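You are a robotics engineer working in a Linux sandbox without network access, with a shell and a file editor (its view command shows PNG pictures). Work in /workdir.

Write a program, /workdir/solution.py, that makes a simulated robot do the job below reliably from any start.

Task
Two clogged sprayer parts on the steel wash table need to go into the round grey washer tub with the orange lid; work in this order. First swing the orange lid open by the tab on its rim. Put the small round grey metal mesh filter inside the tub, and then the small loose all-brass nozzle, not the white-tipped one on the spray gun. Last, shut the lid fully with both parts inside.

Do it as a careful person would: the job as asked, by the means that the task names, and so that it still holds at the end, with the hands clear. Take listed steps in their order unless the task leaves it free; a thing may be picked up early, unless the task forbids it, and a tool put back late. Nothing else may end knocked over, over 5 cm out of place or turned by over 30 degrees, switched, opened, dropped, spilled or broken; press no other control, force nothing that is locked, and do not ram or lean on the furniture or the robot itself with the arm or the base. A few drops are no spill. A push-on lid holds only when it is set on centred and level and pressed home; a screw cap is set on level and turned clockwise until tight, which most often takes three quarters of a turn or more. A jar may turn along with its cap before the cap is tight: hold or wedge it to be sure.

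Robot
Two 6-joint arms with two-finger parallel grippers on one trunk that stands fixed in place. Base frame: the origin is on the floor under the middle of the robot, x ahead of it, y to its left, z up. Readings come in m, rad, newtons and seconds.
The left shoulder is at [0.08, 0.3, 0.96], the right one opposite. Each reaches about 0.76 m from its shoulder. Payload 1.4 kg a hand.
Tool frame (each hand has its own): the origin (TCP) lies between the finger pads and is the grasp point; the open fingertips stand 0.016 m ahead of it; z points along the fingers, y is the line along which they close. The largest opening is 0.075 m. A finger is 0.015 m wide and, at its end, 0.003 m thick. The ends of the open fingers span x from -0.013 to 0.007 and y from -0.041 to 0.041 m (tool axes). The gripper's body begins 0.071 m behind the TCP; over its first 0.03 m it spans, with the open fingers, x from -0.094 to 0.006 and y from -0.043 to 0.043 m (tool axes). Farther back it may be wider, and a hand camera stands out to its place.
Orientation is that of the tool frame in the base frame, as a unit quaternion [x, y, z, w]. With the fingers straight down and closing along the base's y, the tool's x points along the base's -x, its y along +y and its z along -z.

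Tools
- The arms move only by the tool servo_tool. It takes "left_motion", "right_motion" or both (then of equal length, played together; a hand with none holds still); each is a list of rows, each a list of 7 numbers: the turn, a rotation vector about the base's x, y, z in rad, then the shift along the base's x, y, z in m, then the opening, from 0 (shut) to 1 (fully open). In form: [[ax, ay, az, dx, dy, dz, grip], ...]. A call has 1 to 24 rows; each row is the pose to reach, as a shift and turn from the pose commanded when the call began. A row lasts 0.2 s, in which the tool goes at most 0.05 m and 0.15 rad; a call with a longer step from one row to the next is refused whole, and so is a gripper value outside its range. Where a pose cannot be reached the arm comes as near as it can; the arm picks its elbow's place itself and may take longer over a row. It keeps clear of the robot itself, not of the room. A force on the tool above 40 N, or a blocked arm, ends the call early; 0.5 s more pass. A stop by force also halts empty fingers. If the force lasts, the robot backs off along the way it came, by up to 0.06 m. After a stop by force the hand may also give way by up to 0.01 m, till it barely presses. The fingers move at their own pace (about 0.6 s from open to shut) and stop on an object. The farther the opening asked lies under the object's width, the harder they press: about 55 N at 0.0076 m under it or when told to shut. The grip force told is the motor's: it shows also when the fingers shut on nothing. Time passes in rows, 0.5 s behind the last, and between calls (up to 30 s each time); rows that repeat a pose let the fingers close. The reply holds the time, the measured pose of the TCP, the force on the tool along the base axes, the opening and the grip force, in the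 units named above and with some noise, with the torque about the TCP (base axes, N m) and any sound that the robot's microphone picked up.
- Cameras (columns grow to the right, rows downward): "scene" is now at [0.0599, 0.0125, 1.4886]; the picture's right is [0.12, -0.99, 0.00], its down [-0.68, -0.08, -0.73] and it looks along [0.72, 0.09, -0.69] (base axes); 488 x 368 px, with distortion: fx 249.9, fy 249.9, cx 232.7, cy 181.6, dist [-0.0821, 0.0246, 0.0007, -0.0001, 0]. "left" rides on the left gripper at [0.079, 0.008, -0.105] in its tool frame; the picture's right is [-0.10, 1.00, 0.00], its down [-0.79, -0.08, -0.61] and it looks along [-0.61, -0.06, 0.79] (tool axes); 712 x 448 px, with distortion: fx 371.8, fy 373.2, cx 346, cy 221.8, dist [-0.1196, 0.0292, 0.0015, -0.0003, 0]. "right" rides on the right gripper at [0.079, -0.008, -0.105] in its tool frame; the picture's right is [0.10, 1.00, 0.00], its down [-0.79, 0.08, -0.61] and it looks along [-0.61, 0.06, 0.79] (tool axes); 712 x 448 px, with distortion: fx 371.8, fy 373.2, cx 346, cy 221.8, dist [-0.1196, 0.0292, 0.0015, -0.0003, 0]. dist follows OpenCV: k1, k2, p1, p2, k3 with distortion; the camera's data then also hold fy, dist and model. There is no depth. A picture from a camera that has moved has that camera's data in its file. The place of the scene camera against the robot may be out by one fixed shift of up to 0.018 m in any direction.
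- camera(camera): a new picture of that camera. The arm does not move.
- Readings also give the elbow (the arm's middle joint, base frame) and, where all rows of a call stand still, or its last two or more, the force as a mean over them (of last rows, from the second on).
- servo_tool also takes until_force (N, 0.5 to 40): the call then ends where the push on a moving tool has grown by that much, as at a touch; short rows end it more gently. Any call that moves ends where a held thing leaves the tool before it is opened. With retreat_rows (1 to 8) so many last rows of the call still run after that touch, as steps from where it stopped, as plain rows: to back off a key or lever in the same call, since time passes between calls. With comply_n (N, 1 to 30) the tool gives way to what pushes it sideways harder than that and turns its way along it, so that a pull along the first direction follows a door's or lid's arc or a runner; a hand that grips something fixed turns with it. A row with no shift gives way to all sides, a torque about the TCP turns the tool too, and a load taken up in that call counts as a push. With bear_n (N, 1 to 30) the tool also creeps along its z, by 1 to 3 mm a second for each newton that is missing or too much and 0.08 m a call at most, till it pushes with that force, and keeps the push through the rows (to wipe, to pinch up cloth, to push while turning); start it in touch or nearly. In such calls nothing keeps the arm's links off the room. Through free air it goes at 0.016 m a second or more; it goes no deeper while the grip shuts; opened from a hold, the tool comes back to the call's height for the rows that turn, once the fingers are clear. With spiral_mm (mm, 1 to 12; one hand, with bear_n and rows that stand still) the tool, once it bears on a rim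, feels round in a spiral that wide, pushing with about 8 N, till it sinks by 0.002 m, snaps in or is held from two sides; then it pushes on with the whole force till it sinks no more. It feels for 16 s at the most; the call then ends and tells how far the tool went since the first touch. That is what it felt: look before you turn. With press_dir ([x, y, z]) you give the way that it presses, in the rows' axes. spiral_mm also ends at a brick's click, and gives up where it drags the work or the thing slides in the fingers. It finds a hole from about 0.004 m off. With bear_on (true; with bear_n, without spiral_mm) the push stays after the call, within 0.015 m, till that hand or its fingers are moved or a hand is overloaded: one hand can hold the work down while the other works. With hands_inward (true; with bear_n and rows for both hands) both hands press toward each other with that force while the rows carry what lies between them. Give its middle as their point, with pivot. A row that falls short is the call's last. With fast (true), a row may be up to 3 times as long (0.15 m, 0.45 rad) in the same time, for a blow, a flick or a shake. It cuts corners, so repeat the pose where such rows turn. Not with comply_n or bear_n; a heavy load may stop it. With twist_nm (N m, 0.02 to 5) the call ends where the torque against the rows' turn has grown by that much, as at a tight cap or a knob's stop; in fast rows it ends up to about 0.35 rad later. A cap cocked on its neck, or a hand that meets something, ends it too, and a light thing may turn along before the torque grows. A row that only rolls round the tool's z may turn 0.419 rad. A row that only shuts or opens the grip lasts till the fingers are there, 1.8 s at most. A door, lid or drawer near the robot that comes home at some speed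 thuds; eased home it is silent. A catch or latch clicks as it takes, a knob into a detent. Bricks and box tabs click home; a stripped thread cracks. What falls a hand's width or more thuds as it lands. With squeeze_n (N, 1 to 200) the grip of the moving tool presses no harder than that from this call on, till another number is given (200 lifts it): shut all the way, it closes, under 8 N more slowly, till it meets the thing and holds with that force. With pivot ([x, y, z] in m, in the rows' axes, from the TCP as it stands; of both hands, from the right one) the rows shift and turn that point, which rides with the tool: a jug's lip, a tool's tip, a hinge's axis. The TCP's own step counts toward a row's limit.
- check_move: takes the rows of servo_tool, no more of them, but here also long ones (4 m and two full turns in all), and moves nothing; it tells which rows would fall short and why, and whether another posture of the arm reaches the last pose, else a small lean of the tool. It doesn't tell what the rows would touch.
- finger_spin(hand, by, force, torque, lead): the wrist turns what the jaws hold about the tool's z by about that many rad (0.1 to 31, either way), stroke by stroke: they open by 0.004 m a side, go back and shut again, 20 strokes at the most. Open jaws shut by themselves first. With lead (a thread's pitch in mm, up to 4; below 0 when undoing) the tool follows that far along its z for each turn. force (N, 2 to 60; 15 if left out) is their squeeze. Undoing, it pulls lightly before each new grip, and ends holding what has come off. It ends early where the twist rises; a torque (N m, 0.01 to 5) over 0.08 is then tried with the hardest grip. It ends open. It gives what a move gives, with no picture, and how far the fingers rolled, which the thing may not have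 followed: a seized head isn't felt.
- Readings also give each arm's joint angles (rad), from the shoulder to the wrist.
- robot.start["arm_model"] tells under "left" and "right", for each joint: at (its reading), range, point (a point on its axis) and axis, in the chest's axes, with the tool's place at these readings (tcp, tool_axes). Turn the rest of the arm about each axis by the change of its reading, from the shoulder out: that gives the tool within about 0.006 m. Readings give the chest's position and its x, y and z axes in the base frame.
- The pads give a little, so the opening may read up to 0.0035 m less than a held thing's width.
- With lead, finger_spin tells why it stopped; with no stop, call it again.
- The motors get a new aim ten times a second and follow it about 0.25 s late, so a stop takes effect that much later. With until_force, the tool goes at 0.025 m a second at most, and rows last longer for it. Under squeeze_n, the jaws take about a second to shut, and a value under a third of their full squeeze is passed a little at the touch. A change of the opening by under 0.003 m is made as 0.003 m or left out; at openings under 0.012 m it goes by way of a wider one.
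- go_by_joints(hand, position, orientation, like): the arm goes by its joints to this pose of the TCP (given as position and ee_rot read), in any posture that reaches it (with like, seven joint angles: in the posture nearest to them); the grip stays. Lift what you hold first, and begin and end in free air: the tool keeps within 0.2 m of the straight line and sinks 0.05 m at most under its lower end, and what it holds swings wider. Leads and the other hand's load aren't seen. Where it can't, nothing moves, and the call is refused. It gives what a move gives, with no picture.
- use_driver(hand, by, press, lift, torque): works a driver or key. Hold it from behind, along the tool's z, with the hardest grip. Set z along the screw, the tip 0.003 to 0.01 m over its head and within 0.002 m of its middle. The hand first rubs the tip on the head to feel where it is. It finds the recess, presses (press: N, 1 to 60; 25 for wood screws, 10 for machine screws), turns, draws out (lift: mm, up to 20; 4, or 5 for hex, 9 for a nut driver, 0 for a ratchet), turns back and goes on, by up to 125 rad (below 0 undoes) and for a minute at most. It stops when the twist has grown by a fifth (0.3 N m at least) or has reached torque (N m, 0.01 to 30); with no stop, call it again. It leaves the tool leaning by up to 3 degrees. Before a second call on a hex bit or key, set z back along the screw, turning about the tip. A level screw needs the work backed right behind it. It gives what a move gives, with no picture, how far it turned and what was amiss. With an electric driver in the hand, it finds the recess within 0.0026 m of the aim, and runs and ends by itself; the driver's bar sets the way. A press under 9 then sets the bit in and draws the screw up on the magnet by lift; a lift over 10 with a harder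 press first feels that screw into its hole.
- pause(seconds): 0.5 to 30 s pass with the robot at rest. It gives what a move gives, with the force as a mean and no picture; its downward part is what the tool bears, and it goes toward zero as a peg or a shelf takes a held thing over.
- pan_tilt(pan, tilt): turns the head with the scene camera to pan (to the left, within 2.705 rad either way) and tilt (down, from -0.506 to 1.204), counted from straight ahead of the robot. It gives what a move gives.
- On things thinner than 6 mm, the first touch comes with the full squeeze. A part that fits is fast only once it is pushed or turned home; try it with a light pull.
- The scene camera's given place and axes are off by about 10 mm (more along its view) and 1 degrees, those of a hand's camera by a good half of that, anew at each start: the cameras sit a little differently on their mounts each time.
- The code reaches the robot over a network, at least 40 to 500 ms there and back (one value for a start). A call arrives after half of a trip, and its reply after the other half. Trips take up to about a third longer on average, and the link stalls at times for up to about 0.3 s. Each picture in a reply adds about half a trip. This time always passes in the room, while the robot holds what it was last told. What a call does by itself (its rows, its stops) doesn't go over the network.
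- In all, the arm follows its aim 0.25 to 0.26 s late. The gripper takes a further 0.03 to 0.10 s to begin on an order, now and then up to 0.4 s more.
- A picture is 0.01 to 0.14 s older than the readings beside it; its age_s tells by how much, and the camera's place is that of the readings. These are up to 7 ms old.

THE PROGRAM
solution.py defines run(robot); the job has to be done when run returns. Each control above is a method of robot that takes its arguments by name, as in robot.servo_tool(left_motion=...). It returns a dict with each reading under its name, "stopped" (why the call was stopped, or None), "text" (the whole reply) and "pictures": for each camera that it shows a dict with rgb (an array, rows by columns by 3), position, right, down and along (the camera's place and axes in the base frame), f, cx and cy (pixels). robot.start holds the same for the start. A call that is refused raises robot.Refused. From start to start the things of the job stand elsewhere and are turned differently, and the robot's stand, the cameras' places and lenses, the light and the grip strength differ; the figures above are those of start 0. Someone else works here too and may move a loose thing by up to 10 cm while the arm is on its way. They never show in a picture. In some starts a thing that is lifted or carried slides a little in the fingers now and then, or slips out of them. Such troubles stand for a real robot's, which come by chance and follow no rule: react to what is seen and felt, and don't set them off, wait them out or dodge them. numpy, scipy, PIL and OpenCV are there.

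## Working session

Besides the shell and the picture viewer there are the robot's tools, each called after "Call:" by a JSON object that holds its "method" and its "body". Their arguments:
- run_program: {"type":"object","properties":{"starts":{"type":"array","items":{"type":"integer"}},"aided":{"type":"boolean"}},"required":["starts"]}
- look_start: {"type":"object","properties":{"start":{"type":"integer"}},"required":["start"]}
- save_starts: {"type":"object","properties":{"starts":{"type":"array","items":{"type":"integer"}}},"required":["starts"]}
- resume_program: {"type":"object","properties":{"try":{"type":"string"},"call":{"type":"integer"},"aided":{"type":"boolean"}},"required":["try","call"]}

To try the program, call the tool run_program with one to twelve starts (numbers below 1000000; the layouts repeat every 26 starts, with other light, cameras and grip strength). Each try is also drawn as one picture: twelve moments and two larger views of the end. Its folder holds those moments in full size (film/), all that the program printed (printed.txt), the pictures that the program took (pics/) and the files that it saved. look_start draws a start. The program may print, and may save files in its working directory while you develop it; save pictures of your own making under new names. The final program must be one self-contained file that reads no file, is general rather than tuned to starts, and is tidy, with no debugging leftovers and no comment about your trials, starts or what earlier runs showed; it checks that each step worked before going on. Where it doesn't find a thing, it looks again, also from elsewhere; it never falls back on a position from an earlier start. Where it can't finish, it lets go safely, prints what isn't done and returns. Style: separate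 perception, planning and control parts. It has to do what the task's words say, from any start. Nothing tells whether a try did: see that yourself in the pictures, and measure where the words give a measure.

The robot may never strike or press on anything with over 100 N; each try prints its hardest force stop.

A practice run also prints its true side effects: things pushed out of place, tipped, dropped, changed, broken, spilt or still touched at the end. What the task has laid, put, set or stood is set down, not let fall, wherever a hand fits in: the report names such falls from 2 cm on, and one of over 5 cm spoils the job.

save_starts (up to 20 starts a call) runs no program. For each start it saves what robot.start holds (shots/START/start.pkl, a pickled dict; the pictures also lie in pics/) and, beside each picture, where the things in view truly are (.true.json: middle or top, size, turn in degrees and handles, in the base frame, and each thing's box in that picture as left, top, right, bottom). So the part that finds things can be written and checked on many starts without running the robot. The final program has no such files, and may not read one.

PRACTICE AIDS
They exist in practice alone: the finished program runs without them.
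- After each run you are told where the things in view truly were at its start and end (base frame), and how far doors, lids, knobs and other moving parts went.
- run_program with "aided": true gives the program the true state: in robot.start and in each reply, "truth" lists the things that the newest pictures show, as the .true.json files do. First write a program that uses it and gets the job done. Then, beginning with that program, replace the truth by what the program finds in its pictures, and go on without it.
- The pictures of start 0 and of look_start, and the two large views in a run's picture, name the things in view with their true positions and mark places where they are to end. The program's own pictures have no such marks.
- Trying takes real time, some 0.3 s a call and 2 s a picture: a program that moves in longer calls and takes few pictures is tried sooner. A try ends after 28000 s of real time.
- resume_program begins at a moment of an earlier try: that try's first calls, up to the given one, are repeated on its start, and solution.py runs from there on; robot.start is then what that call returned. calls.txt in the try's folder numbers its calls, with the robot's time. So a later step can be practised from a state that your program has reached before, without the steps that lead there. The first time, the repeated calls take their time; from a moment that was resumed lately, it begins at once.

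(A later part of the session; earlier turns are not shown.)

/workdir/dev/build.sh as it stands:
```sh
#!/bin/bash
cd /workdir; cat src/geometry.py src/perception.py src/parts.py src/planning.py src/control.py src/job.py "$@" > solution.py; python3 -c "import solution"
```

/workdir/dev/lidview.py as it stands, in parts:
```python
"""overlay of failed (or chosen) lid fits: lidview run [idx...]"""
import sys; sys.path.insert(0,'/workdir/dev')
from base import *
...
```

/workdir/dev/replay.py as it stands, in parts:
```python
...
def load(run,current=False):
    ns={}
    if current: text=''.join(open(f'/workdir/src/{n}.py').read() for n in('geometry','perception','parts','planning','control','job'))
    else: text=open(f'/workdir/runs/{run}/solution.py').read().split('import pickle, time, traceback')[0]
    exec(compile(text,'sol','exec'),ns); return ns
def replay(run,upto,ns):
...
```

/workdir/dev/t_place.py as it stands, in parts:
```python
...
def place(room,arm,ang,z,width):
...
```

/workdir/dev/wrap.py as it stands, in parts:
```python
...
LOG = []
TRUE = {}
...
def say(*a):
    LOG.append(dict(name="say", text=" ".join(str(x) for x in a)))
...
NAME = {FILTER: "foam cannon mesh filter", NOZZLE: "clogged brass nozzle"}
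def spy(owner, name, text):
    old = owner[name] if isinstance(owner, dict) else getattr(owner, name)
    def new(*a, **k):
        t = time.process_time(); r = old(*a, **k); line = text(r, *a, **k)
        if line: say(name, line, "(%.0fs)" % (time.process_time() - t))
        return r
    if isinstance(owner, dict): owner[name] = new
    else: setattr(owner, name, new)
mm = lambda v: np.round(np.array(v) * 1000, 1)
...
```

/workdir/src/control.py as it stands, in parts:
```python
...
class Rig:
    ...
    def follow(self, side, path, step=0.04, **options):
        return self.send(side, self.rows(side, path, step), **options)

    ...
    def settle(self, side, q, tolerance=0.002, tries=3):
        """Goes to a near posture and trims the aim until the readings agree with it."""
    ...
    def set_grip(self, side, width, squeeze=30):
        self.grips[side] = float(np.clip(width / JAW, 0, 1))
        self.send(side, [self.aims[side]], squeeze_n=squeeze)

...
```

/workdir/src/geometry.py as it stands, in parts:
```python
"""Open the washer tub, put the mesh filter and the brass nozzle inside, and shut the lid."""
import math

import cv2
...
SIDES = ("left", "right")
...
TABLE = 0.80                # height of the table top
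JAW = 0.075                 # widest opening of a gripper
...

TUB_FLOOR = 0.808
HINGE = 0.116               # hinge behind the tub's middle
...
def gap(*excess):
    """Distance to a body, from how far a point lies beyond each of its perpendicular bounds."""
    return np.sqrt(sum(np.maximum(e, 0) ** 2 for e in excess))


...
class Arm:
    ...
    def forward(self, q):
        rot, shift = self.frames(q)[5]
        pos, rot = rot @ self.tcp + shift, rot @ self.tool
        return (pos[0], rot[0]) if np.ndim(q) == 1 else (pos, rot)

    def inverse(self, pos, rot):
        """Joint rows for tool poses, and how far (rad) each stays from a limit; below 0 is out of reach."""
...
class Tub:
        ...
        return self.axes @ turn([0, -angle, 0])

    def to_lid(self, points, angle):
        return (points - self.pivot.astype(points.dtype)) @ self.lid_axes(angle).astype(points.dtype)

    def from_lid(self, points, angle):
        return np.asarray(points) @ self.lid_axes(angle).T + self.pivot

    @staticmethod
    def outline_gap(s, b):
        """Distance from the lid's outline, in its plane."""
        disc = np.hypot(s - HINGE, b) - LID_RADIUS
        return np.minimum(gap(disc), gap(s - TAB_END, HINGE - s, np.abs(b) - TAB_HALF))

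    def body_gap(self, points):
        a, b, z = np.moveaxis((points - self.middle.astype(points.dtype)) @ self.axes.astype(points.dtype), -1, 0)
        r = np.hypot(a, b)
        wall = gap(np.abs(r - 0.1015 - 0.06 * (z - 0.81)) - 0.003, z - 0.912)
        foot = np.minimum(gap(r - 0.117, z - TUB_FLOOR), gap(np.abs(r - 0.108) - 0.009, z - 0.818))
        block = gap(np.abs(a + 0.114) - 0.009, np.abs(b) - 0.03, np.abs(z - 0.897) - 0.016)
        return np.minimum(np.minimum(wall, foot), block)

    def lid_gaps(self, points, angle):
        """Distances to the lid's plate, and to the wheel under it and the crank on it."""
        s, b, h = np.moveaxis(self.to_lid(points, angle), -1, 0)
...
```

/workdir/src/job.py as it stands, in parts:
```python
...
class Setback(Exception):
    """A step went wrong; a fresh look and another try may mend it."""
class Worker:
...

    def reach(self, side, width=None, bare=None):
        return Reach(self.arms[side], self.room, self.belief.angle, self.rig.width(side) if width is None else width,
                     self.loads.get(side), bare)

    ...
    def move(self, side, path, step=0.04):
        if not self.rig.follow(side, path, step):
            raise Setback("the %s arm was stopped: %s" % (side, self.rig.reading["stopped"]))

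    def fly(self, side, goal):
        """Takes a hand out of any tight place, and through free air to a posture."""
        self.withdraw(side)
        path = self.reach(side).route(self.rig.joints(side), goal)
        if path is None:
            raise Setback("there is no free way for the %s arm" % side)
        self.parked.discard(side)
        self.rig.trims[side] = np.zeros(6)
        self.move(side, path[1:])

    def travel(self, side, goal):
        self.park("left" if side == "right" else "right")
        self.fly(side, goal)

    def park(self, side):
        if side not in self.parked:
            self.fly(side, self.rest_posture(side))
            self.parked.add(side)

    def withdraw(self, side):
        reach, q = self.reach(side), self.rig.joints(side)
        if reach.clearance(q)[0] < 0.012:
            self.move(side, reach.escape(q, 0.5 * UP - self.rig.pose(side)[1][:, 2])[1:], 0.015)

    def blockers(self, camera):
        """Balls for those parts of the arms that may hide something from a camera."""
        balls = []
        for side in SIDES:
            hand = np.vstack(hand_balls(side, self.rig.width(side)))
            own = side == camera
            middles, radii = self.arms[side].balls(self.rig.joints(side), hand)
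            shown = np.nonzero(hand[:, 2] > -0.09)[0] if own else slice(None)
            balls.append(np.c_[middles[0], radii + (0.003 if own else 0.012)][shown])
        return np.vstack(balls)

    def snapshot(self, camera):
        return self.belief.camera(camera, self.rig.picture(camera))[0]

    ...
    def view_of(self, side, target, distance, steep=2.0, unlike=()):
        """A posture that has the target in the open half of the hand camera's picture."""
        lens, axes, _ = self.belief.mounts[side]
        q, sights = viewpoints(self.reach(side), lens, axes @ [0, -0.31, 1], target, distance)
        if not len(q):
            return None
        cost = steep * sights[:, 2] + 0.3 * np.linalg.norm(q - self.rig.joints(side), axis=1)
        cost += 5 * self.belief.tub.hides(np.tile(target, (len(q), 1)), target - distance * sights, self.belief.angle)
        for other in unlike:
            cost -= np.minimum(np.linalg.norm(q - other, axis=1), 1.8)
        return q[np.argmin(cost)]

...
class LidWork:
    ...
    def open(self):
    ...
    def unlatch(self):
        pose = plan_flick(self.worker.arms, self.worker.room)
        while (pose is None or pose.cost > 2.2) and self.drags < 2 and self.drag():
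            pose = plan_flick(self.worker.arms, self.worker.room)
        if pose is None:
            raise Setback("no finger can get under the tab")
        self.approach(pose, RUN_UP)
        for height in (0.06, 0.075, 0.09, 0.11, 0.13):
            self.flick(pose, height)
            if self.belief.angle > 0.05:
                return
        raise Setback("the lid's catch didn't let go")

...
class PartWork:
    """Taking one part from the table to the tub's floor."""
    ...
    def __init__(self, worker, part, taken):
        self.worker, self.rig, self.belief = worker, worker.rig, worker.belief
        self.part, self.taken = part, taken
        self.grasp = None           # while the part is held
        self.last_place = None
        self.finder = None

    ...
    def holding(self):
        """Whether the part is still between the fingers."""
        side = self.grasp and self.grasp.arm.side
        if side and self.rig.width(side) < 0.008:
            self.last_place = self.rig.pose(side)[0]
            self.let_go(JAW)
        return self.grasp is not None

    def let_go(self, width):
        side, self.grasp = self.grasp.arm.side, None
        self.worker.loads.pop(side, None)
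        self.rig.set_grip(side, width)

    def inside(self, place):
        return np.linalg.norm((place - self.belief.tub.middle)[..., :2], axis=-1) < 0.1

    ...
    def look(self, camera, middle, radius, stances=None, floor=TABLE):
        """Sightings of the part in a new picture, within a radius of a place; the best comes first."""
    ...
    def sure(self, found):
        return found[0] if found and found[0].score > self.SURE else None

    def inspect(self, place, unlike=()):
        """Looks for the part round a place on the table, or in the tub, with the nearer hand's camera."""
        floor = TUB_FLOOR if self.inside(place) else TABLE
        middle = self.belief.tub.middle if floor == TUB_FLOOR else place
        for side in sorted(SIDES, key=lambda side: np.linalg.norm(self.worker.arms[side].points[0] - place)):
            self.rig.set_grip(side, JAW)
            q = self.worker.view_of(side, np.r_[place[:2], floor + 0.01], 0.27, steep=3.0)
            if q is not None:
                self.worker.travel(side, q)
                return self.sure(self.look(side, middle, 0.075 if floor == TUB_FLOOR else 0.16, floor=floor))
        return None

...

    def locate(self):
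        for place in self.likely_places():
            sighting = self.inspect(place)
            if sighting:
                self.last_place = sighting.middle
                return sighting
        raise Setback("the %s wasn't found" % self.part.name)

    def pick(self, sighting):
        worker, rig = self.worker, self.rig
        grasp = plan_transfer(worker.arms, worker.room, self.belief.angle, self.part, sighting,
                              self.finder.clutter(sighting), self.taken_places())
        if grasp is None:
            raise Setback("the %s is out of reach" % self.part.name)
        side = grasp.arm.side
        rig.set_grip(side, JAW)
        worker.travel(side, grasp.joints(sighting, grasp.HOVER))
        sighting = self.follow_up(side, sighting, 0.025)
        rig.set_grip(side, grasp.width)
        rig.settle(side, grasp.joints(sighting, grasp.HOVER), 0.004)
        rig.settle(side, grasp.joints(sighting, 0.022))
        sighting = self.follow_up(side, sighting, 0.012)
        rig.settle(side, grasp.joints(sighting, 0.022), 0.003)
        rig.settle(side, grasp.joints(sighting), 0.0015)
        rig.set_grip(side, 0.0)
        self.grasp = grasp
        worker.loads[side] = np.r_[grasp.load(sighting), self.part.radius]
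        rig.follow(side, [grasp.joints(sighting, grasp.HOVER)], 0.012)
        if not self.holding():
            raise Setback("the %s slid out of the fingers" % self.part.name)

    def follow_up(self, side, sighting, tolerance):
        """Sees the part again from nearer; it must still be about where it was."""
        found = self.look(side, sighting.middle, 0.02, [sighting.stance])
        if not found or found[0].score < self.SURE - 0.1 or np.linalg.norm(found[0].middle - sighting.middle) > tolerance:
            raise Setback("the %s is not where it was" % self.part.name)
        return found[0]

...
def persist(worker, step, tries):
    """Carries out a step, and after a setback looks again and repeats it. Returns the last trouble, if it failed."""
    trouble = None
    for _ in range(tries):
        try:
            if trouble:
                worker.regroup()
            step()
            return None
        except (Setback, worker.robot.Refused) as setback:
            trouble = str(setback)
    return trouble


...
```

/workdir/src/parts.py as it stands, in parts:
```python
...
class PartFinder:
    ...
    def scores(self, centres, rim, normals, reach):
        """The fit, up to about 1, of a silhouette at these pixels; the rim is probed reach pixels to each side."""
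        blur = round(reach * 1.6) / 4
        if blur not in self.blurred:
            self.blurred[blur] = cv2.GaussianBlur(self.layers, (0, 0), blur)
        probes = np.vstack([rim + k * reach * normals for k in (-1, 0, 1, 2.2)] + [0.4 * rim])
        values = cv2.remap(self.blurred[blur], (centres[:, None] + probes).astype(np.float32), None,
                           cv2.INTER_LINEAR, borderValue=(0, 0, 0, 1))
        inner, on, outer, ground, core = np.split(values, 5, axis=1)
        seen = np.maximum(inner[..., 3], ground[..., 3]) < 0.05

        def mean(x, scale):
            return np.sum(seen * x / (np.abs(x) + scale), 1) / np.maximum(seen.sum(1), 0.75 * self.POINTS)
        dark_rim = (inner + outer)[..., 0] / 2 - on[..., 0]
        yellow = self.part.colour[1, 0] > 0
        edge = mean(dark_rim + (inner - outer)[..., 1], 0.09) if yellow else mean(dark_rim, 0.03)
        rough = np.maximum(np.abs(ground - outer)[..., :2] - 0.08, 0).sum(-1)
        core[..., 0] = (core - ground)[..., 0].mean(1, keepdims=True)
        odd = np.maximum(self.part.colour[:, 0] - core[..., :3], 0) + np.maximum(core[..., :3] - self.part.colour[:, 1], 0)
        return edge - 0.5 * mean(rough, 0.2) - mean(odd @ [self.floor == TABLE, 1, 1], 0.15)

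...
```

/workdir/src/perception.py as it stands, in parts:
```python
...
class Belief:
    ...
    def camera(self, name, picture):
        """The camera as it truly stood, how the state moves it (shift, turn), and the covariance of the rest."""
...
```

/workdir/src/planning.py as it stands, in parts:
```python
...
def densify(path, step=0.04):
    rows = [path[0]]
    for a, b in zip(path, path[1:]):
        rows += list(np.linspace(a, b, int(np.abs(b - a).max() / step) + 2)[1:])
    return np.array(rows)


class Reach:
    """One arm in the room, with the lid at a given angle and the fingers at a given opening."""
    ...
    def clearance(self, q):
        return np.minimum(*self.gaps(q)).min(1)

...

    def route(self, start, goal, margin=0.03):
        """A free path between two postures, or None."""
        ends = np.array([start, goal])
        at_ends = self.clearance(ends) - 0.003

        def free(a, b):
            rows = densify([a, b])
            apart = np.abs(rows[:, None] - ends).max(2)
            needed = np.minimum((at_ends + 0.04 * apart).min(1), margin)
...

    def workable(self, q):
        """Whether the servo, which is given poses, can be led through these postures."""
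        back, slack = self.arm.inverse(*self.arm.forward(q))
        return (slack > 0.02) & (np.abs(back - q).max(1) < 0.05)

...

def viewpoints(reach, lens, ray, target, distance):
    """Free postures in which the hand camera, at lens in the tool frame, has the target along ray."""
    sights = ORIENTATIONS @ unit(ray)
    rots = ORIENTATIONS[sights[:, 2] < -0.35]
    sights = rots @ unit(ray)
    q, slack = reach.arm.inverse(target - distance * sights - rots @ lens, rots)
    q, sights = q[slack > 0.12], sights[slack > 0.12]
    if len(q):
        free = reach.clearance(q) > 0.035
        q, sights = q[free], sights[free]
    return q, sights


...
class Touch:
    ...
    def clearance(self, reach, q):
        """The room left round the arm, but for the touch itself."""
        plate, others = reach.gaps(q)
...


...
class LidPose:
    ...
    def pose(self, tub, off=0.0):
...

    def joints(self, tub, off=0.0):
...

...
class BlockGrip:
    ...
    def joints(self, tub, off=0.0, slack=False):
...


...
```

View /workdir/pics/m.png

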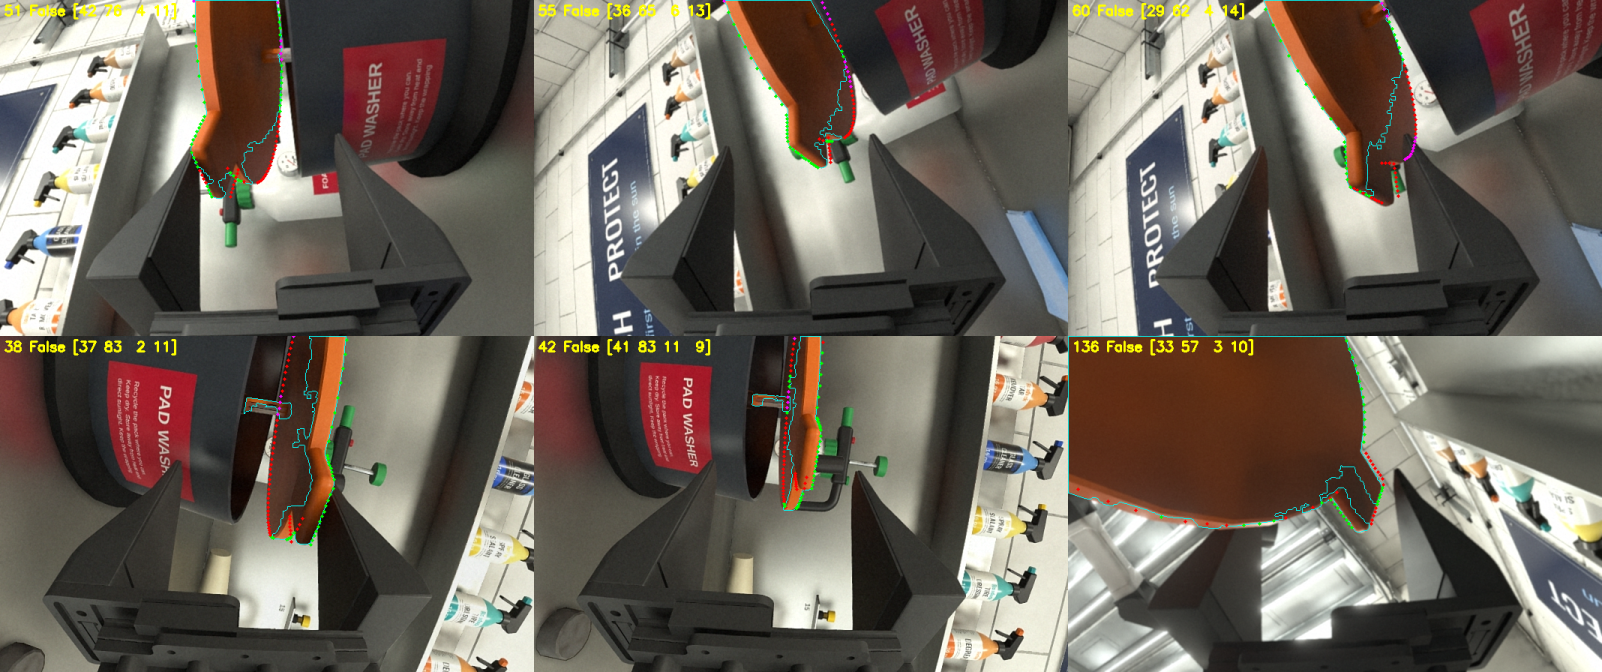

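```bash
cd /workdir; cat > /tmp/edit.py <<'E'
import re
def sub(path, old, new, count=1):
    s=open(path).read()
    assert s.count(old)>=1, (path, old[:60])
    assert count!=1 or s.count(old)==1, ('many', path, old[:60])
    open(path,'w').write(s.replace(old,new))
def between(path, a, b, new):
    s=open(path).read(); i=s.index(a); j=s.index(b,i); open(path,'w').write(s[:i]+new+s[j:])
E
cp /tmp/edit.py dev/edit.py
cat > /tmp/e1.py <<'E'
import sys; sys.path.insert(0,'/workdir/dev')
from edit import *
G,P,PA,PL,C,J=['/workdir/src/%s.py'%n for n in('geometry','perception','parts','planning','control','job')]
sub(G,'TUB_FLOOR = 0.808','TUB_FLOOR = 0.812')
sub(G,'''np.minimum(gap(r - 0.117, z - TUB_FLOOR), gap(np.abs(r - 0.108) - 0.009, z - 0.818))''','''np.minimum(gap(r - 0.117, z - TUB_FLOOR), gap(np.abs(r - 0.108) - 0.009, z - 0.818))''')
between(PL,'    def route(self','    def workable(','''    def route(self, start, goal):
        """A free path between two postures, with as wide a margin as can be found; or None."""
        ends = np.array([start, goal])
        at_ends = self.clearance(ends) - 0.003
        for margin in (0.03, 0.02, 0.012):
            def advance(a, b):
                """The last free posture on the straight way from a to b."""
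                rows = densify([a, b])
                apart = np.abs(rows[:, None] - ends).max(2)
                needed = np.minimum((at_ends + margin * apart).min(1), margin)
                blocked = (self.clearance(rows) < needed) | ~(self.workable(rows) | (apart.min(1) < 0.3))
                return rows[max(np.argmax(blocked) - 2, 0)] if blocked.any() else b
            paths = [self._connect(start, goal, advance, np.random.default_rng(seed)) for seed in range(3)]
            paths = [self._shorten(path, advance) for path in paths if path]
            if paths:
                return min(paths, key=lambda path: np.linalg.norm(np.diff(path, axis=0), axis=1).sum())
        return None

    def _connect(self, start, goal, advance, rng):
        """Grows a tree of free postures from either end till the two meet."""
        if advance(start, goal) is goal:
            return [start, goal]
        low, high = self.arm.limits.T
        trees = [[[start]], [[goal]]]
        for attempt in range(120):
            pos, rot = self.arm.forward(start + (goal - start) * np.clip(rng.normal(0.5, 0.5), 0, 1))
            shifted, slack = self.arm.inverse(pos + rng.normal([0, 0, 0.06], 0.05), rot)
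            via = shifted if slack > 0.1 else self.arm.inverse(pos, rot)[0]
            via = np.clip(via + rng.normal(0, 0.05 + attempt / 300, 6), low + 0.15, high - 0.15)
            branches = []
            for tree in trees[::1 if attempt % 2 else -1]:
                branch = min(tree, key=lambda branch: np.linalg.norm(branch[-1] - via))
                via = advance(branch[-1], via)
                branches.append(branch + [via])
                if np.abs(via - branch[-1]).max() > 0.05:
                    tree.append(branches[-1])
            if branches[0][-1] is branches[1][-1]:
                first, second = branches[::1 if attempt % 2 else -1]
                return first + second[-2::-1]
        return None

''')
between(PL,'    @staticmethod\n    def _branch','\n\ndef viewpoints','''    @staticmethod
    def _shorten(path, advance):
        path = path if len(path) == 2 else list(densify(path, 0.2))
        short, k = [path[0]], 0
        while k < len(path) - 1:
            k = next((j for j in range(len(path) - 1, k + 1, -1) if advance(path[k], path[j]) is path[j]), k + 1)
            short.append(path[k])
        return short
''')
between(J,'        path = self.reach(side).route','    def travel','''        reach = self.reach(side)
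        path = reach.route(self.rig.joints(side), goal)
        if path is None:
            raise Setback("there is no free way for the %s arm" % side)
        self.parked.discard(side)
        self.rig.trims[side] = np.zeros(6)
        self.move(side, path[1:], np.clip(np.percentile(reach.clearance(densify(path)), 20), 0.015, 0.04))

''')
sub(J,'''    def reach(self, side, width=None, bare=None):
        return Reach(self.arms[side], self.room, self.belief.angle, self.rig.width(side) if width is None else width,
                     self.loads.get(side), bare)''','''    def reach(self, side, width=None):
        width = self.rig.width(side) if width is None else width
        return Reach(self.arms[side], self.room, self.belief.angle, width, self.loads.get(side))''')
between(J,'    def inspect(','    def locate(','''    def inspect(self, place):
        """Looks for the part round a place on the table, or in the tub, with a hand's camera."""
        worker, tub = self.worker, self.belief.tub
        floor, middle, radius = (TUB_FLOOR, tub.middle, 0.075) if self.inside(place) else (TABLE, place, 0.16)
        sides = sorted(SIDES, key=lambda side: np.linalg.norm(worker.arms[side].points[0] - place))
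        for distance, side in itertools.product((0.27, 0.32, 0.37), sides):
            q = worker.view_of(side, np.r_[place[:2], floor + 0.01], distance, steep=3.0)
            if q is not None:
                self.rig.set_grip(side, JAW)
                worker.travel(side, q)
                return self.sure(self.look(side, middle, radius, floor=floor))
        return None

    def likely_places(self):
        """Where to look, in order: where the part last was, where the head sees its like, then all over."""
        if self.last_place is not None:
            yield self.last_place
        for side in SIDES:
            self.worker.park(side)
        tub, edge = self.belief.tub, self.worker.edge
        likes = [s for s in self.look("scene", np.array([edge, 0.0]), 0.5) if s.middle[0] < edge + 0.28]
        in_tub = [tub.middle + tub.axes @ [0.03, b, 0] for b in (-0.04, 0.04)]
        yield from (s.middle for s in likes if s.score > self.SURE)
        yield from in_tub if self.grasped else ()
        yield from (np.array([edge + 0.07, y, 0]) for y in (-0.22, 0.22, -0.38, 0.38))
        yield from (s.middle for s in likes if 0.3 < s.score <= self.SURE)
        yield from (np.array([edge + x, y, 0]) for x, y in ((0.24, -0.2), (0.24, 0.2), (0.1, -0.52), (0.1, 0.52)))
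        yield from () if self.grasped else in_tub

''')
sub(J,'''        self.last_place = None
        self.finder = None''','''        self.grasped = None         # where it was last taken from
        self.last_place = None
        self.finder = None''')
sub(J,'        self.grasp = grasp\n','        self.grasp, self.grasped = grasp, sighting\n')
sub(J,'q, sights = viewpoints(self.reach(side), lens','q, sights = viewpoints(self.reach(side, JAW), lens')
sub(G,'import math\n','import itertools\nimport math\n')
sub(PA,'''        yellow = self.part.colour[1, 0] > 0
        edge = mean(dark_rim + (inner - outer)[..., 1], 0.09) if yellow else mean(dark_rim, 0.03)
''','''        if self.part.colour[1, 0] > 0:
            edge = mean(dark_rim + (inner - outer)[..., 1], 0.09)
        else:
            edge = mean(dark_rim, 0.03) if self.floor == TABLE else mean((inner - outer)[..., 0], 0.12)
''')
sub(J,'for height in (0.06, 0.075, 0.09, 0.11, 0.13):','for height in (0.075, 0.095, 0.115, 0.135):')
sub(J,'''    def follow_up(''','''    def put_back(self):
        """Sets a part that is still held down where it was taken from."""
        if self.holding():
            grasp, side = self.grasp, self.grasp.arm.side
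            self.worker.travel(side, grasp.joints(self.grasped, grasp.HOVER))
            self.rig.settle(side, grasp.joints(self.grasped, 0.002))
            self.let_go(grasp.width)
            self.rig.follow(side, [grasp.joints(self.grasped, grasp.HOVER)], 0.012)

    def follow_up(''')
sub(J,'''        if trouble:
            print("Not done''','''        if trouble:
            for last_step in [work.put_back for work in parts] + [worker.park_both]:
                persist(worker, last_step, 2)
            print("Not done''')
sub(J,'''    def withdraw(self''','''    def park_both(self):
        for side in SIDES:
            self.park(side)

    def withdraw(self''')
sub(J,'''        for side in SIDES:
            self.park(side)
        self.belief.doubt''','''        self.park_both()
        self.belief.doubt''')
sub(J,'''        for side in SIDES:
            self.worker.park(side)
''','''        self.worker.park_both()
''')
E
python3 /tmp/e1.py && cat >> dev/wrap.py <<'E'
_pick = PartWork.pick
def pick(self, sighting):
    _pick(self, sighting); side = self.grasp.arm.side; cam = self.worker.snapshot(side); pos, rot = self.rig.pose(side); t = TRUE.get(NAME[self.part])
    LOG.append(dict(name="held", picture=cam.picture, place=cam.place, axes=cam.axes, pos=pos, rot=rot, load=self.worker.loads[side], part=self.part.name, true=t, side=side, up=self.grasp.rot[2]))
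    say("held", "err", t and mm(pos + rot @ self.worker.loads[side][:3] - t["centre"]), "tilt", t and t["tilt"])
PartWork.pick = pick
spy(Reach, "route", lambda p, self, a, b: (p is None or len(p) > 2) and "%s legs %s clear %.0f" % (self.arm.side, p and len(p) - 1, p and 1000 * np.percentile(self.clearance(densify(p)), 20) or 0))
E
cat > /tmp/a.py <<'E'
import sys,time; sys.path.insert(0,'/workdir/dev')
from replay import *
run,n=sys.argv[1],int(sys.argv[2])
ns=load(run); cur=load(run,True); R=ns['Reach']; old=R.route
def route(self,a,b,margin=0.03):
    p=old(self,a,b,margin)
    if p is None or len(p)>2:
        r=cur['Reach'](self.arm,self.room,self.angle,self.width); r.hand=self.hand; t=time.time(); q=r.route(a,b)
        ln=lambda p: p and (len(p),np.linalg.norm(np.diff(p,axis=0),axis=1).sum().round(2))
        print(ln(p),ln(q),q and np.percentile(r.clearance(ns['densify'](q)),[0,20,50]),round(time.time()-t,1))
    return p
R.route=route
replay(run,n,ns)
E
python3 /tmp/a.py 013_start3 200 > /tmp/o1 & python3 /tmp/a.py 013_start6 160; wait; cat /tmp/o1
```

```text
(3, np.float64(3.98)) (4, np.float64(4.01)) [0.0304 0.0381 0.0413] 1.0
(3, np.float64(2.3)) (4, np.float64(2.44)) [0.0145 0.0307 0.0363] 0.4
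None (5, np.float64(2.02)) [0.0206 0.0219 0.026 ] 2.3
None (3, np.float64(2.1)) [0.0214 0.0303 0.0667] 1.6
(3, np.float64(2.41)) (3, np.float64(1.69)) [0.0224 0.0297 0.0682] 0.3
(3, np.float64(1.86)) (3, np.float64(1.82)) [0.0307 0.0356 0.0412] 0.1
Done: both parts are in the tub and the lid is shut.
None (5, np.float64(2.7)) [0.0121 0.022  0.0255] 2.1
(4, np.float64(4.94)) (4, np.float64(2.15)) [0.0231 0.0252 0.0476] 2.8
(4, np.float64(3.94)) (4, np.float64(2.59)) [0.0144 0.0303 0.093 ] 1.0
(3, np.float64(1.22)) (3, np.float64(1.21)) [0.0242 0.0406 0.0519] 0.2
(3, np.float64(1.93)) (3, np.float64(1.85)) [0.0161 0.0559 0.0943] 0.1
```

```bash
cd /workdir; dev/build.sh dev/wrap.py
```

```text
(no output)
```

Call:
{"method": "run_program", "body": {"starts": [0,7,4,10], "aided": true}}

```text
start 0: the program ran to its end; ended at 244 s after 159 calls; force stops 1, the hardest at 40 N; side effects: none; picture: runs/014_start0/film.png
truly, at the start (base frame, m): pad washer lid middle [0.57, -0.028, 0.917], turned to -0.0 degrees (shut 0.0, open 95.0); foam cannon mesh filter middle [0.555, -0.209, 0.808], turned 47.0 degrees; pad washer middle [0.577, -0.028, 0.855], turned -88.0 degrees; air blow gun middle [0.6, 0.302, 0.812], turned 61.0 degrees; air blow gun trigger middle [0.562, 0.295, 0.812], turned to -0.0 degrees (shut 0.0, open 18.0); wash sponge middle [0.5, -0.48, 0.817]; forty degree nozzle middle [0.64, -0.285, 0.816], turned 90.0 degrees; pad washer crank middle [0.576, -0.065, 0.945], turned to -0.0 degrees (shut 0.0, open 360.0); spray gun trigger middle [0.584, -0.618, 0.816], turned to -0.0 degrees (shut 0.0, open 18.0); spray gun middle [0.577, -0.495, 0.816], turned 86.0 degrees
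truly, at the end (base frame, m): pad washer lid middle [0.57, -0.028, 0.917], turned to -0.0 degrees (shut 0.0, open 95.0); pad washer middle [0.578, -0.028, 0.855], turned -88.0 degrees; wash sponge middle [0.5, -0.48, 0.817]; air blow gun middle [0.6, 0.302, 0.812], turned 61.0 degrees; air blow gun trigger middle [0.562, 0.295, 0.812], turned to -0.0 degrees (shut 0.0, open 18.0); forty degree nozzle middle [0.64, -0.285, 0.816], turned 90.0 degrees; spray gun trigger middle [0.584, -0.618, 0.816], turned to -0.0 degrees (shut 0.0, open 18.0); pad washer crank middle [0.576, -0.065, 0.945], turned to -0.8 degrees (shut 0.0, open 360.0); spray gun middle [0.577, -0.495, 0.816], turned 86.0 degrees
truly, parts that move: pad washer lid turns from 0 (shut) to 95 (open) degrees: -0 at the start, -0 to 87.6 on the way, -0 at the end; air blow gun trigger turns from 0 (shut) to 18 (open) degrees: -0 at the start, -0 to -0 on the way, -0 at the end; pad washer crank turns from 0 (shut) to 360 (open) degrees: -0 at the start, -1.8 to -0 on the way, -0.8 at the end; spray gun trigger turns from 0 (shut) to 18 (open) degrees: -0 at the start, -0 to -0 on the way, -0 at the end; foamer vent button slides from 0 (shut) to 3 (open) mm: -0 at the start, -0 to -0 on the way, -0 at the end; foamer pump slides from 0 (shut) to 55 (open) mm: -0 at the start, -0 to -0 on the way, -0 at the end; foamer thumb trigger slides from 0 (shut) to 3 (open) mm: -0 at the start, -0 to -0 on the way, -0 at the end; sprung scrubbing wheel slides from 0 (shut) to 24 (open) mm: -0 at the start, -0 to 5.5 on the way, 5.5 at the end
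Done: both parts are in the tub and the lid is shut.

start 7: the program ran to its end; ended at 259 s after 189 calls; force stops 0; side effects: none; picture: runs/014_start7/film.png
truly, at the start (base frame, m): pad washer lid middle [0.534, 0.025, 0.917], turned to -0.0 degrees (shut 0.0, open 95.0); foam cannon mesh filter middle [0.428, -0.214, 0.808], turned -115.0 degrees; pad washer middle [0.534, 0.032, 0.855], turned -2.0 degrees; clogged brass nozzle middle [0.391, 0.234, 0.817], turned -168.0 degrees; air blow gun middle [0.55, 0.352, 0.812], turned 61.0 degrees; air blow gun trigger middle [0.512, 0.345, 0.812], turned to -0.0 degrees (shut 0.0, open 18.0); wash sponge middle [0.45, -0.43, 0.817]; forty degree nozzle middle [0.59, -0.235, 0.816], turned 90.0 degrees; spray gun trigger middle [0.534, -0.568, 0.816], turned to -0.0 degrees (shut 0.0, open 18.0); spray gun middle [0.527, -0.445, 0.816], turned 86.0 degrees; pad washer crank middle [0.571, 0.029, 0.945], turned to -0.0 degrees (shut 0.0, open 360.0); microfiber towel middle [0.825, 0.29, 0.803], its own corners [[0.911, 0.203, 0.801], [0.912, 0.21, 0.803], [0.907, 0.209, 0.804], [0.903, 0.207, 0.806]], 27% lying open
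truly, at the end (base frame, m): pad washer lid middle [0.539, 0.149, 1.035], turned to 89.6 degrees (shut 0.0, open 95.0); pad washer middle [0.535, 0.033, 0.855], turned -2.0 degrees; clogged brass nozzle middle [0.391, 0.234, 0.817], turned -168.0 degrees; wash sponge middle [0.45, -0.43, 0.817]; pad washer crank middle [0.576, 0.176, 1.03], turned to 0.3 degrees (shut 0.0, open 360.0); air blow gun middle [0.55, 0.352, 0.812], turned 61.0 degrees; air blow gun trigger middle [0.512, 0.345, 0.812], turned to -0.0 degrees (shut 0.0, open 18.0); spray gun trigger middle [0.534, -0.568, 0.816], turned to -0.0 degrees (shut 0.0, open 18.0); spray gun middle [0.527, -0.445, 0.816], turned 86.0 degrees; forty degree nozzle middle [0.59, -0.235, 0.816], turned 90.0 degrees; sprung scrubbing wheel middle [0.536, 0.07, 1.029], slid to -0.0 (shut 0.0, open 0.024)
truly, parts that move: pad washer lid turns from 0 (shut) to 95 (open) degrees: -0 at the start, -0 to 89.6 on the way, 89.6 at the end; air blow gun trigger turns from 0 (shut) to 18 (open) degrees: -0 at the start, -0 to -0 on the way, -0 at the end; spray gun trigger turns from 0 (shut) to 18 (open) degrees: -0 at the start, -0 to -0 on the way, -0 at the end; pad washer crank turns from 0 (shut) to 360 (open) degrees: -0 at the start, -0.1 to 0.3 on the way, 0.3 at the end; foamer vent button slides from 0 (shut) to 3 (open) mm: -0 at the start, -0 to -0 on the way, -0 at the end; foamer pump slides from 0 (shut) to 55 (open) mm: -0 at the start, -0 to -0 on the way, -0 at the end; foamer thumb trigger slides from 0 (shut) to 3 (open) mm: -0 at the start, -0 to -0 on the way, -0 at the end; sprung scrubbing wheel slides from 0 (shut) to 24 (open) mm: -0 at the start, -0 to -0 on the way, -0 at the end
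setback: the brass nozzle is not where it was
setback: the brass nozzle is not where it was
setback: the brass nozzle is not where it was
setback: the brass nozzle is not where it was
setback: the brass nozzle is not where it was
setback: the brass nozzle is not where it was
setback: the brass nozzle is not where it was
Not done: put the brass nozzle into the tub; shut the lid (the brass nozzle is not where it was).

start 4: the program ran to its end; ended at 223 s after 218 calls; force stops 0; side effects: pad washer was pushed out of place; picture: runs/014_start4/film.png
truly, at the start (base frame, m): pad washer lid middle [0.539, -0.078, 0.917], turned to -0.0 degrees (shut 0.0, open 95.0); foam cannon mesh filter middle [0.341, -0.372, 0.808], turned -169.0 degrees; pad washer middle [0.532, -0.078, 0.855], turned 91.0 degrees; clogged brass nozzle middle [0.492, 0.18, 0.817], turned -81.0 degrees; air blow gun middle [0.5, 0.302, 0.812], turned 61.0 degrees; air blow gun trigger middle [0.462, 0.295, 0.812], turned to -0.0 degrees (shut 0.0, open 18.0); forty degree nozzle middle [0.54, -0.285, 0.816], turned 90.0 degrees; wash sponge middle [0.4, -0.48, 0.817]; pad washer crank middle [0.533, -0.041, 0.945], turned to -0.0 degrees (shut 0.0, open 360.0); spray gun middle [0.477, -0.495, 0.816], turned 86.0 degrees; microfiber towel middle [0.775, 0.24, 0.803], its own corners [[0.861, 0.153, 0.801], [0.862, 0.16, 0.803], [0.857, 0.159, 0.804], [0.853, 0.157, 0.806]], 27% lying open; pump foamer middle [0.762, -0.1, 0.907], turned -90.0 degrees; foamer head middle [0.77, -0.104, 0.992], turned -90.0 degrees; foamer thumb trigger middle [0.77, -0.14, 1.053], slid to -0.0 (shut 0.0, open 0.003)
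truly, at the end (base frame, m): pad washer lid middle [0.469, -0.09, 0.917], turned to -0.0 degrees (shut 0.0, open 95.0); foam cannon mesh filter middle [0.341, -0.372, 0.808], turned -169.0 degrees; pad washer middle [0.461, -0.091, 0.855], turned 99.0 degrees; clogged brass nozzle middle [0.492, 0.18, 0.817], turned -81.0 degrees; wash sponge middle [0.4, -0.48, 0.817]; air blow gun trigger middle [0.462, 0.295, 0.812], turned to -0.0 degrees (shut 0.0, open 18.0); forty degree nozzle middle [0.54, -0.285, 0.816], turned 90.0 degrees; air blow gun middle [0.5, 0.302, 0.812], turned 61.0 degrees; spray gun trigger middle [0.484, -0.618, 0.816], turned to -0.0 degrees (shut 0.0, open 18.0); spray gun middle [0.477, -0.495, 0.816], turned 86.0 degrees; pad washer crank middle [0.456, -0.055, 0.945], turned to 3.6 degrees (shut 0.0, open 360.0); blower trigger middle [0.8, -0.545, 0.971], slid to -0.0 (shut 0.0, open 0.003); foamer thumb trigger middle [0.77, -0.14, 1.053], slid to -0.0 (shut 0.0, open 0.003); fifteen degree nozzle middle [0.855, -0.48, 1.075], turned 90.0 degrees
truly, parts that move: pad washer lid turns from 0 (shut) to 95 (open) degrees: -0 at the start, -0 to 9.8 on the way, -0 at the end; air blow gun trigger turns from 0 (shut) to 18 (open) degrees: -0 at the start, -0 to -0 on the way, -0 at the end; pad washer crank turns from 0 (shut) to 360 (open) degrees: -0 at the start, -0 to 5.4 on the way, 3.6 at the end; foamer thumb trigger slides from 0 (shut) to 3 (open) mm: -0 at the start, -0 to -0 on the way, -0 at the end; blower trigger slides from 0 (shut) to 3 (open) mm: -0 at the start, -0 to -0 on the way, -0 at the end; spray gun trigger turns from 0 (shut) to 18 (open) degrees: -0 at the start, -0 to -0 on the way, -0 at the end; foamer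 vent button slides from 0 (shut) to 3 (open) mm: -0 at the start, -0 to -0 on the way, -0 at the end; foamer pump slides from 0 (shut) to 55 (open) mm: -0 at the start, -0 to -0 on the way, -0 at the end
setback: the lid's catch didn't let go
setback: the lid's catch didn't let go
setback: the lid's catch didn't let go
setback: the lid's catch didn't let go
Not done: open the lid; put the mesh filter into the tub; put the brass nozzle into the tub; shut the lid (the lid's catch didn't let go).

start 10: the program ran to its end; ended at 280 s after 173 calls; force stops 0; side effects: none; picture: runs/014_start10/film.png
truly, at the start (base frame, m): pad washer lid middle [0.586, 0.046, 0.917], turned to -0.0 degrees (shut 0.0, open 95.0); foam cannon mesh filter middle [0.4, -0.279, 0.808], turned 107.0 degrees; pad washer middle [0.585, 0.039, 0.855], turned 170.0 degrees; clogged brass nozzle middle [0.491, 0.218, 0.817], turned 68.0 degrees; wash sponge middle [0.45, -0.38, 0.817]; air blow gun middle [0.55, 0.402, 0.812], turned 61.0 degrees; forty degree nozzle middle [0.59, -0.185, 0.816], turned 90.0 degrees; spray gun trigger middle [0.534, -0.518, 0.816], turned to -0.0 degrees (shut 0.0, open 18.0); spray gun middle [0.527, -0.395, 0.816], turned 86.0 degrees; pad washer crank middle [0.549, 0.047, 0.945], turned to -0.0 degrees (shut 0.0, open 360.0); microfiber towel middle [0.825, 0.34, 0.803], its own corners [[0.911, 0.253, 0.801], [0.912, 0.26, 0.803], [0.907, 0.259, 0.804], [0.903, 0.257, 0.806]], 27% lying open
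truly, at the end (base frame, m): pad washer lid middle [0.578, 0.042, 0.917], turned to 0.0 degrees (shut 0.0, open 95.0); foam cannon mesh filter middle [0.589, 0.056, 0.82], turned 85.0 degrees; pad washer middle [0.577, 0.035, 0.855], turned 174.0 degrees; clogged brass nozzle middle [0.563, 0.026, 0.829], turned 96.0 degrees; wash sponge middle [0.45, -0.38, 0.817]; air blow gun middle [0.55, 0.402, 0.812], turned 61.0 degrees; air blow gun trigger middle [0.512, 0.395, 0.812], turned to -0.0 degrees (shut 0.0, open 18.0); spray gun trigger middle [0.534, -0.518, 0.816], turned to -0.0 degrees (shut 0.0, open 18.0); spray gun middle [0.527, -0.395, 0.816], turned 86.0 degrees; forty degree nozzle middle [0.59, -0.185, 0.816], turned 90.0 degrees; pad washer crank middle [0.541, 0.042, 0.945], turned to -1.6 degrees (shut 0.0, open 360.0); blower trigger middle [0.85, -0.445, 0.971], slid to -0.0 (shut 0.0, open 0.003)
truly, parts that move: pad washer lid turns from 0 (shut) to 95 (open) degrees: -0 at the start, -0 to 91.8 on the way, 0 at the end; spray gun trigger turns from 0 (shut) to 18 (open) degrees: -0 at the start, -0 to -0 on the way, -0 at the end; pad washer crank turns from 0 (shut) to 360 (open) degrees: -0 at the start, -1.6 to -0 on the way, -1.6 at the end; air blow gun trigger turns from 0 (shut) to 18 (open) degrees: -0 at the start, -0 to -0 on the way, -0 at the end; foamer vent button slides from 0 (shut) to 3 (open) mm: -0 at the start, -0 to -0 on the way, -0 at the end; foamer pump slides from 0 (shut) to 55 (open) mm: -0 at the start, -0 to -0 on the way, -0 at the end; foamer thumb trigger slides from 0 (shut) to 3 (open) mm: -0 at the start, -0 to -0 on the way, -0 at the end; sprung scrubbing wheel slides from 0 (shut) to 24 (open) mm: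 -0 at the start, -0 to 16.9 on the way, 16.9 at the end
setback: there is no free way for the right arm
setback: the brass nozzle is not where it was
Done: both parts are in the tub and the lid is shut.
```

```bash
cd /workdir; cut -c1-170 runs/014_start4/notes.txt | grep -v "lid scene" | tail -n +6 | head -60
```

```text
 15 see_furniture foamer [ 0.778 -0.105] edge 0.326 err [ 8.4 -4.7] (0s)
 15 plan_drag goal [ 0.506 -0.078  0.   ] 5.7 from [ 0.539 -0.078  0.   ] -0.3 grip ('right', array([-0.61,  0.  , -0.79])) (1s)
 18    lid right True [42 49  3 11] angle -0.0+-0.1 true [ 0.534 -0.078  1.146 -0.   ] err [ 5.9  0.6 -1.2]
 25 set_grip right 0.000 -> 0.0599 tip z 0.8945 (0s)
 26 learn miss 5.9 trim [-0.002 -0.     0.016 -0.009 -0.012 -0.019] (0s)
 27 learn miss 10.4 trim [ 0.003 -0.009  0.012  0.028 -0.022 -0.023] (0s)
 28 learn miss 11.6 trim [ 0.009 -0.021  0.011  0.066 -0.032 -0.024] (0s)
 29 learn miss 7.5 trim [ 0.014 -0.028  0.01   0.089 -0.04  -0.029] (0s)
 40    lid left False [12 44 16 18] angle 0.2+-0.7 true [ 0.508 -0.082  6.341 -0.   ] err [ 4.9  0.2 -0.4]
 45    lid left None [] angle 0.2+-0.6 true [ 0.508 -0.082  6.341 -0.   ] err [ 4.8  0.2 -0.3]
 50 settle miss 8.3 (0s)
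 54 settle miss 7.9 (0s)
 58    lid left None [] angle -0.3+-1.0 true [ 0.505 -0.083  6.341 -0.   ] err [ 5.6  1.1 -0.1]
 58 flick left cost 1.3 height 0.075 (0s)
 62 settle miss 6.0 (0s)
 66    lid left False [ 6 24  6 20] angle -0.4+-1.0 true [ 0.499 -0.082  8.05  -0.   ] err [ 6.   0.7 -0.4]
 66 flick left cost 1.3 height 0.095 (0s)
 72    lid left False [ 6 21  3 20] angle -0.3+-0.9 true [ 0.493 -0.083  8.05  -0.   ] err [6.2 1.  0.2]
 72 flick left cost 1.3 height 0.115 (0s)
 77    lid left False [ 5 21  2 19] angle -0.3+-0.9 true [ 0.486 -0.085  8.05  -0.   ] err [6.1 1.  0.2]
 77 flick left cost 1.3 height 0.135 (0s)
 77 SETBACK the lid's catch didn't let go
 83    lid left False [17 37 14 18] angle 0.1+-0.8 true [ 0.486 -0.084  8.616 -0.   ] err [ 5.   0.6 -0.2]
 88    lid left False [ 4 22  3 20] angle 0.1+-0.7 true [ 0.486 -0.084  8.616 -0.   ] err [ 5.1  0.6 -0.3]
 96    lid left False [ 4 19  5 21] angle 0.0+-1.0 true [ 0.485 -0.085  8.616 -0.   ] err [ 5.4  1.3 -0.1]
 96 flick left cost 0.9 height 0.075 (0s)
103    lid left False [ 6 22  4 21] angle -0.2+-0.9 true [ 0.483 -0.085  8.616 -0.   ] err [5.9 1.2 0.3]
103 flick left cost 0.9 height 0.095 (0s)
111    lid left None [] angle -0.3+-0.9 true [ 0.483 -0.086  8.05  -0.   ] err [5.3 0.6 0.3]
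111 flick left cost 0.9 height 0.115 (0s)
117    ! ['heard: click']
119    lid left False [ 5 22  5 20] angle 0.0+-0.9 true [ 0.48  -0.087  8.05  -0.   ] err [5.4 1.6 0.2]
119 flick left cost 0.9 height 0.135 (0s)
119 SETBACK the lid's catch didn't let go
125    lid left False [13 32  3 22] angle 0.1+-0.8 true [ 0.48  -0.087  8.05  -0.   ] err [ 5.   1.4 -0. ]
130 settle miss 6.4 (0s)
132    lid left False [ 5 33 15 20] angle 0.2+-0.7 true [ 0.48  -0.087  8.05  -0.   ] err [ 5.   1.5 -0. ]
137 settle miss 6.9 (0s)
141 settle miss 7.6 (0s)
145    lid left False [10 39  7 20] angle 0.0+-0.9 true [ 0.478 -0.087  8.616 -0.   ] err [5.8 1.6 0. ]
145 flick left cost 0.9 height 0.075 (0s)
149 settle miss 6.6 (0s)
153    lid left False [ 9 29  5 19] angle 0.2+-0.9 true [ 0.477 -0.087  8.616 -0.   ] err [5.4 1.5 0.2]
153 flick left cost 0.9 height 0.095 (0s)
157 settle miss 6.4 (0s)
161    lid left False [ 8 37  6 20] angle 0.3+-0.9 true [ 0.475 -0.086  9.181 -0.   ] err [5.1 1.7 0. ]
161 flick left cost 0.9 height 0.115 (0s)
165 settle miss 5.4 (0s)
169    lid left False [ 7 33  4 19] angle 0.1+-0.9 true [ 0.471 -0.09   8.05  -0.   ] err [5.6 1.9 0.4]
169 flick left cost 0.9 height 0.135 (0s)
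169 SETBACK the lid's catch didn't let go
169 route left legs 2 clear 66 (0s)
174    lid left False [19 41  9 17] angle 0.3+-0.8 true [ 0.471 -0.09   8.05  -0.   ] err [5.2 1.9 0. ]
179    lid left False [ 9 41  8 18] angle 0.4+-0.7 true [ 0.471 -0.09   8.05  -0.   ] err [5.1 1.9 0. ]
184 settle miss 7.5 (0s)
188 settle miss 6.3 (0s)
192    lid left False [ 9 38  5 20] angle 0.3+-0.9 true [ 0.471 -0.09   8.05  -0.   ] err [5.  1.7 0.2]
192 flick left cost 0.9 height 0.075 (0s)
196 settle miss 6.3 (0s)
200    lid left False [10 41  5 19] angle 0.1+-0.9 true [ 0.469 -0.09   8.616 -0.   ] err [5.7 1.9 0. ]
```

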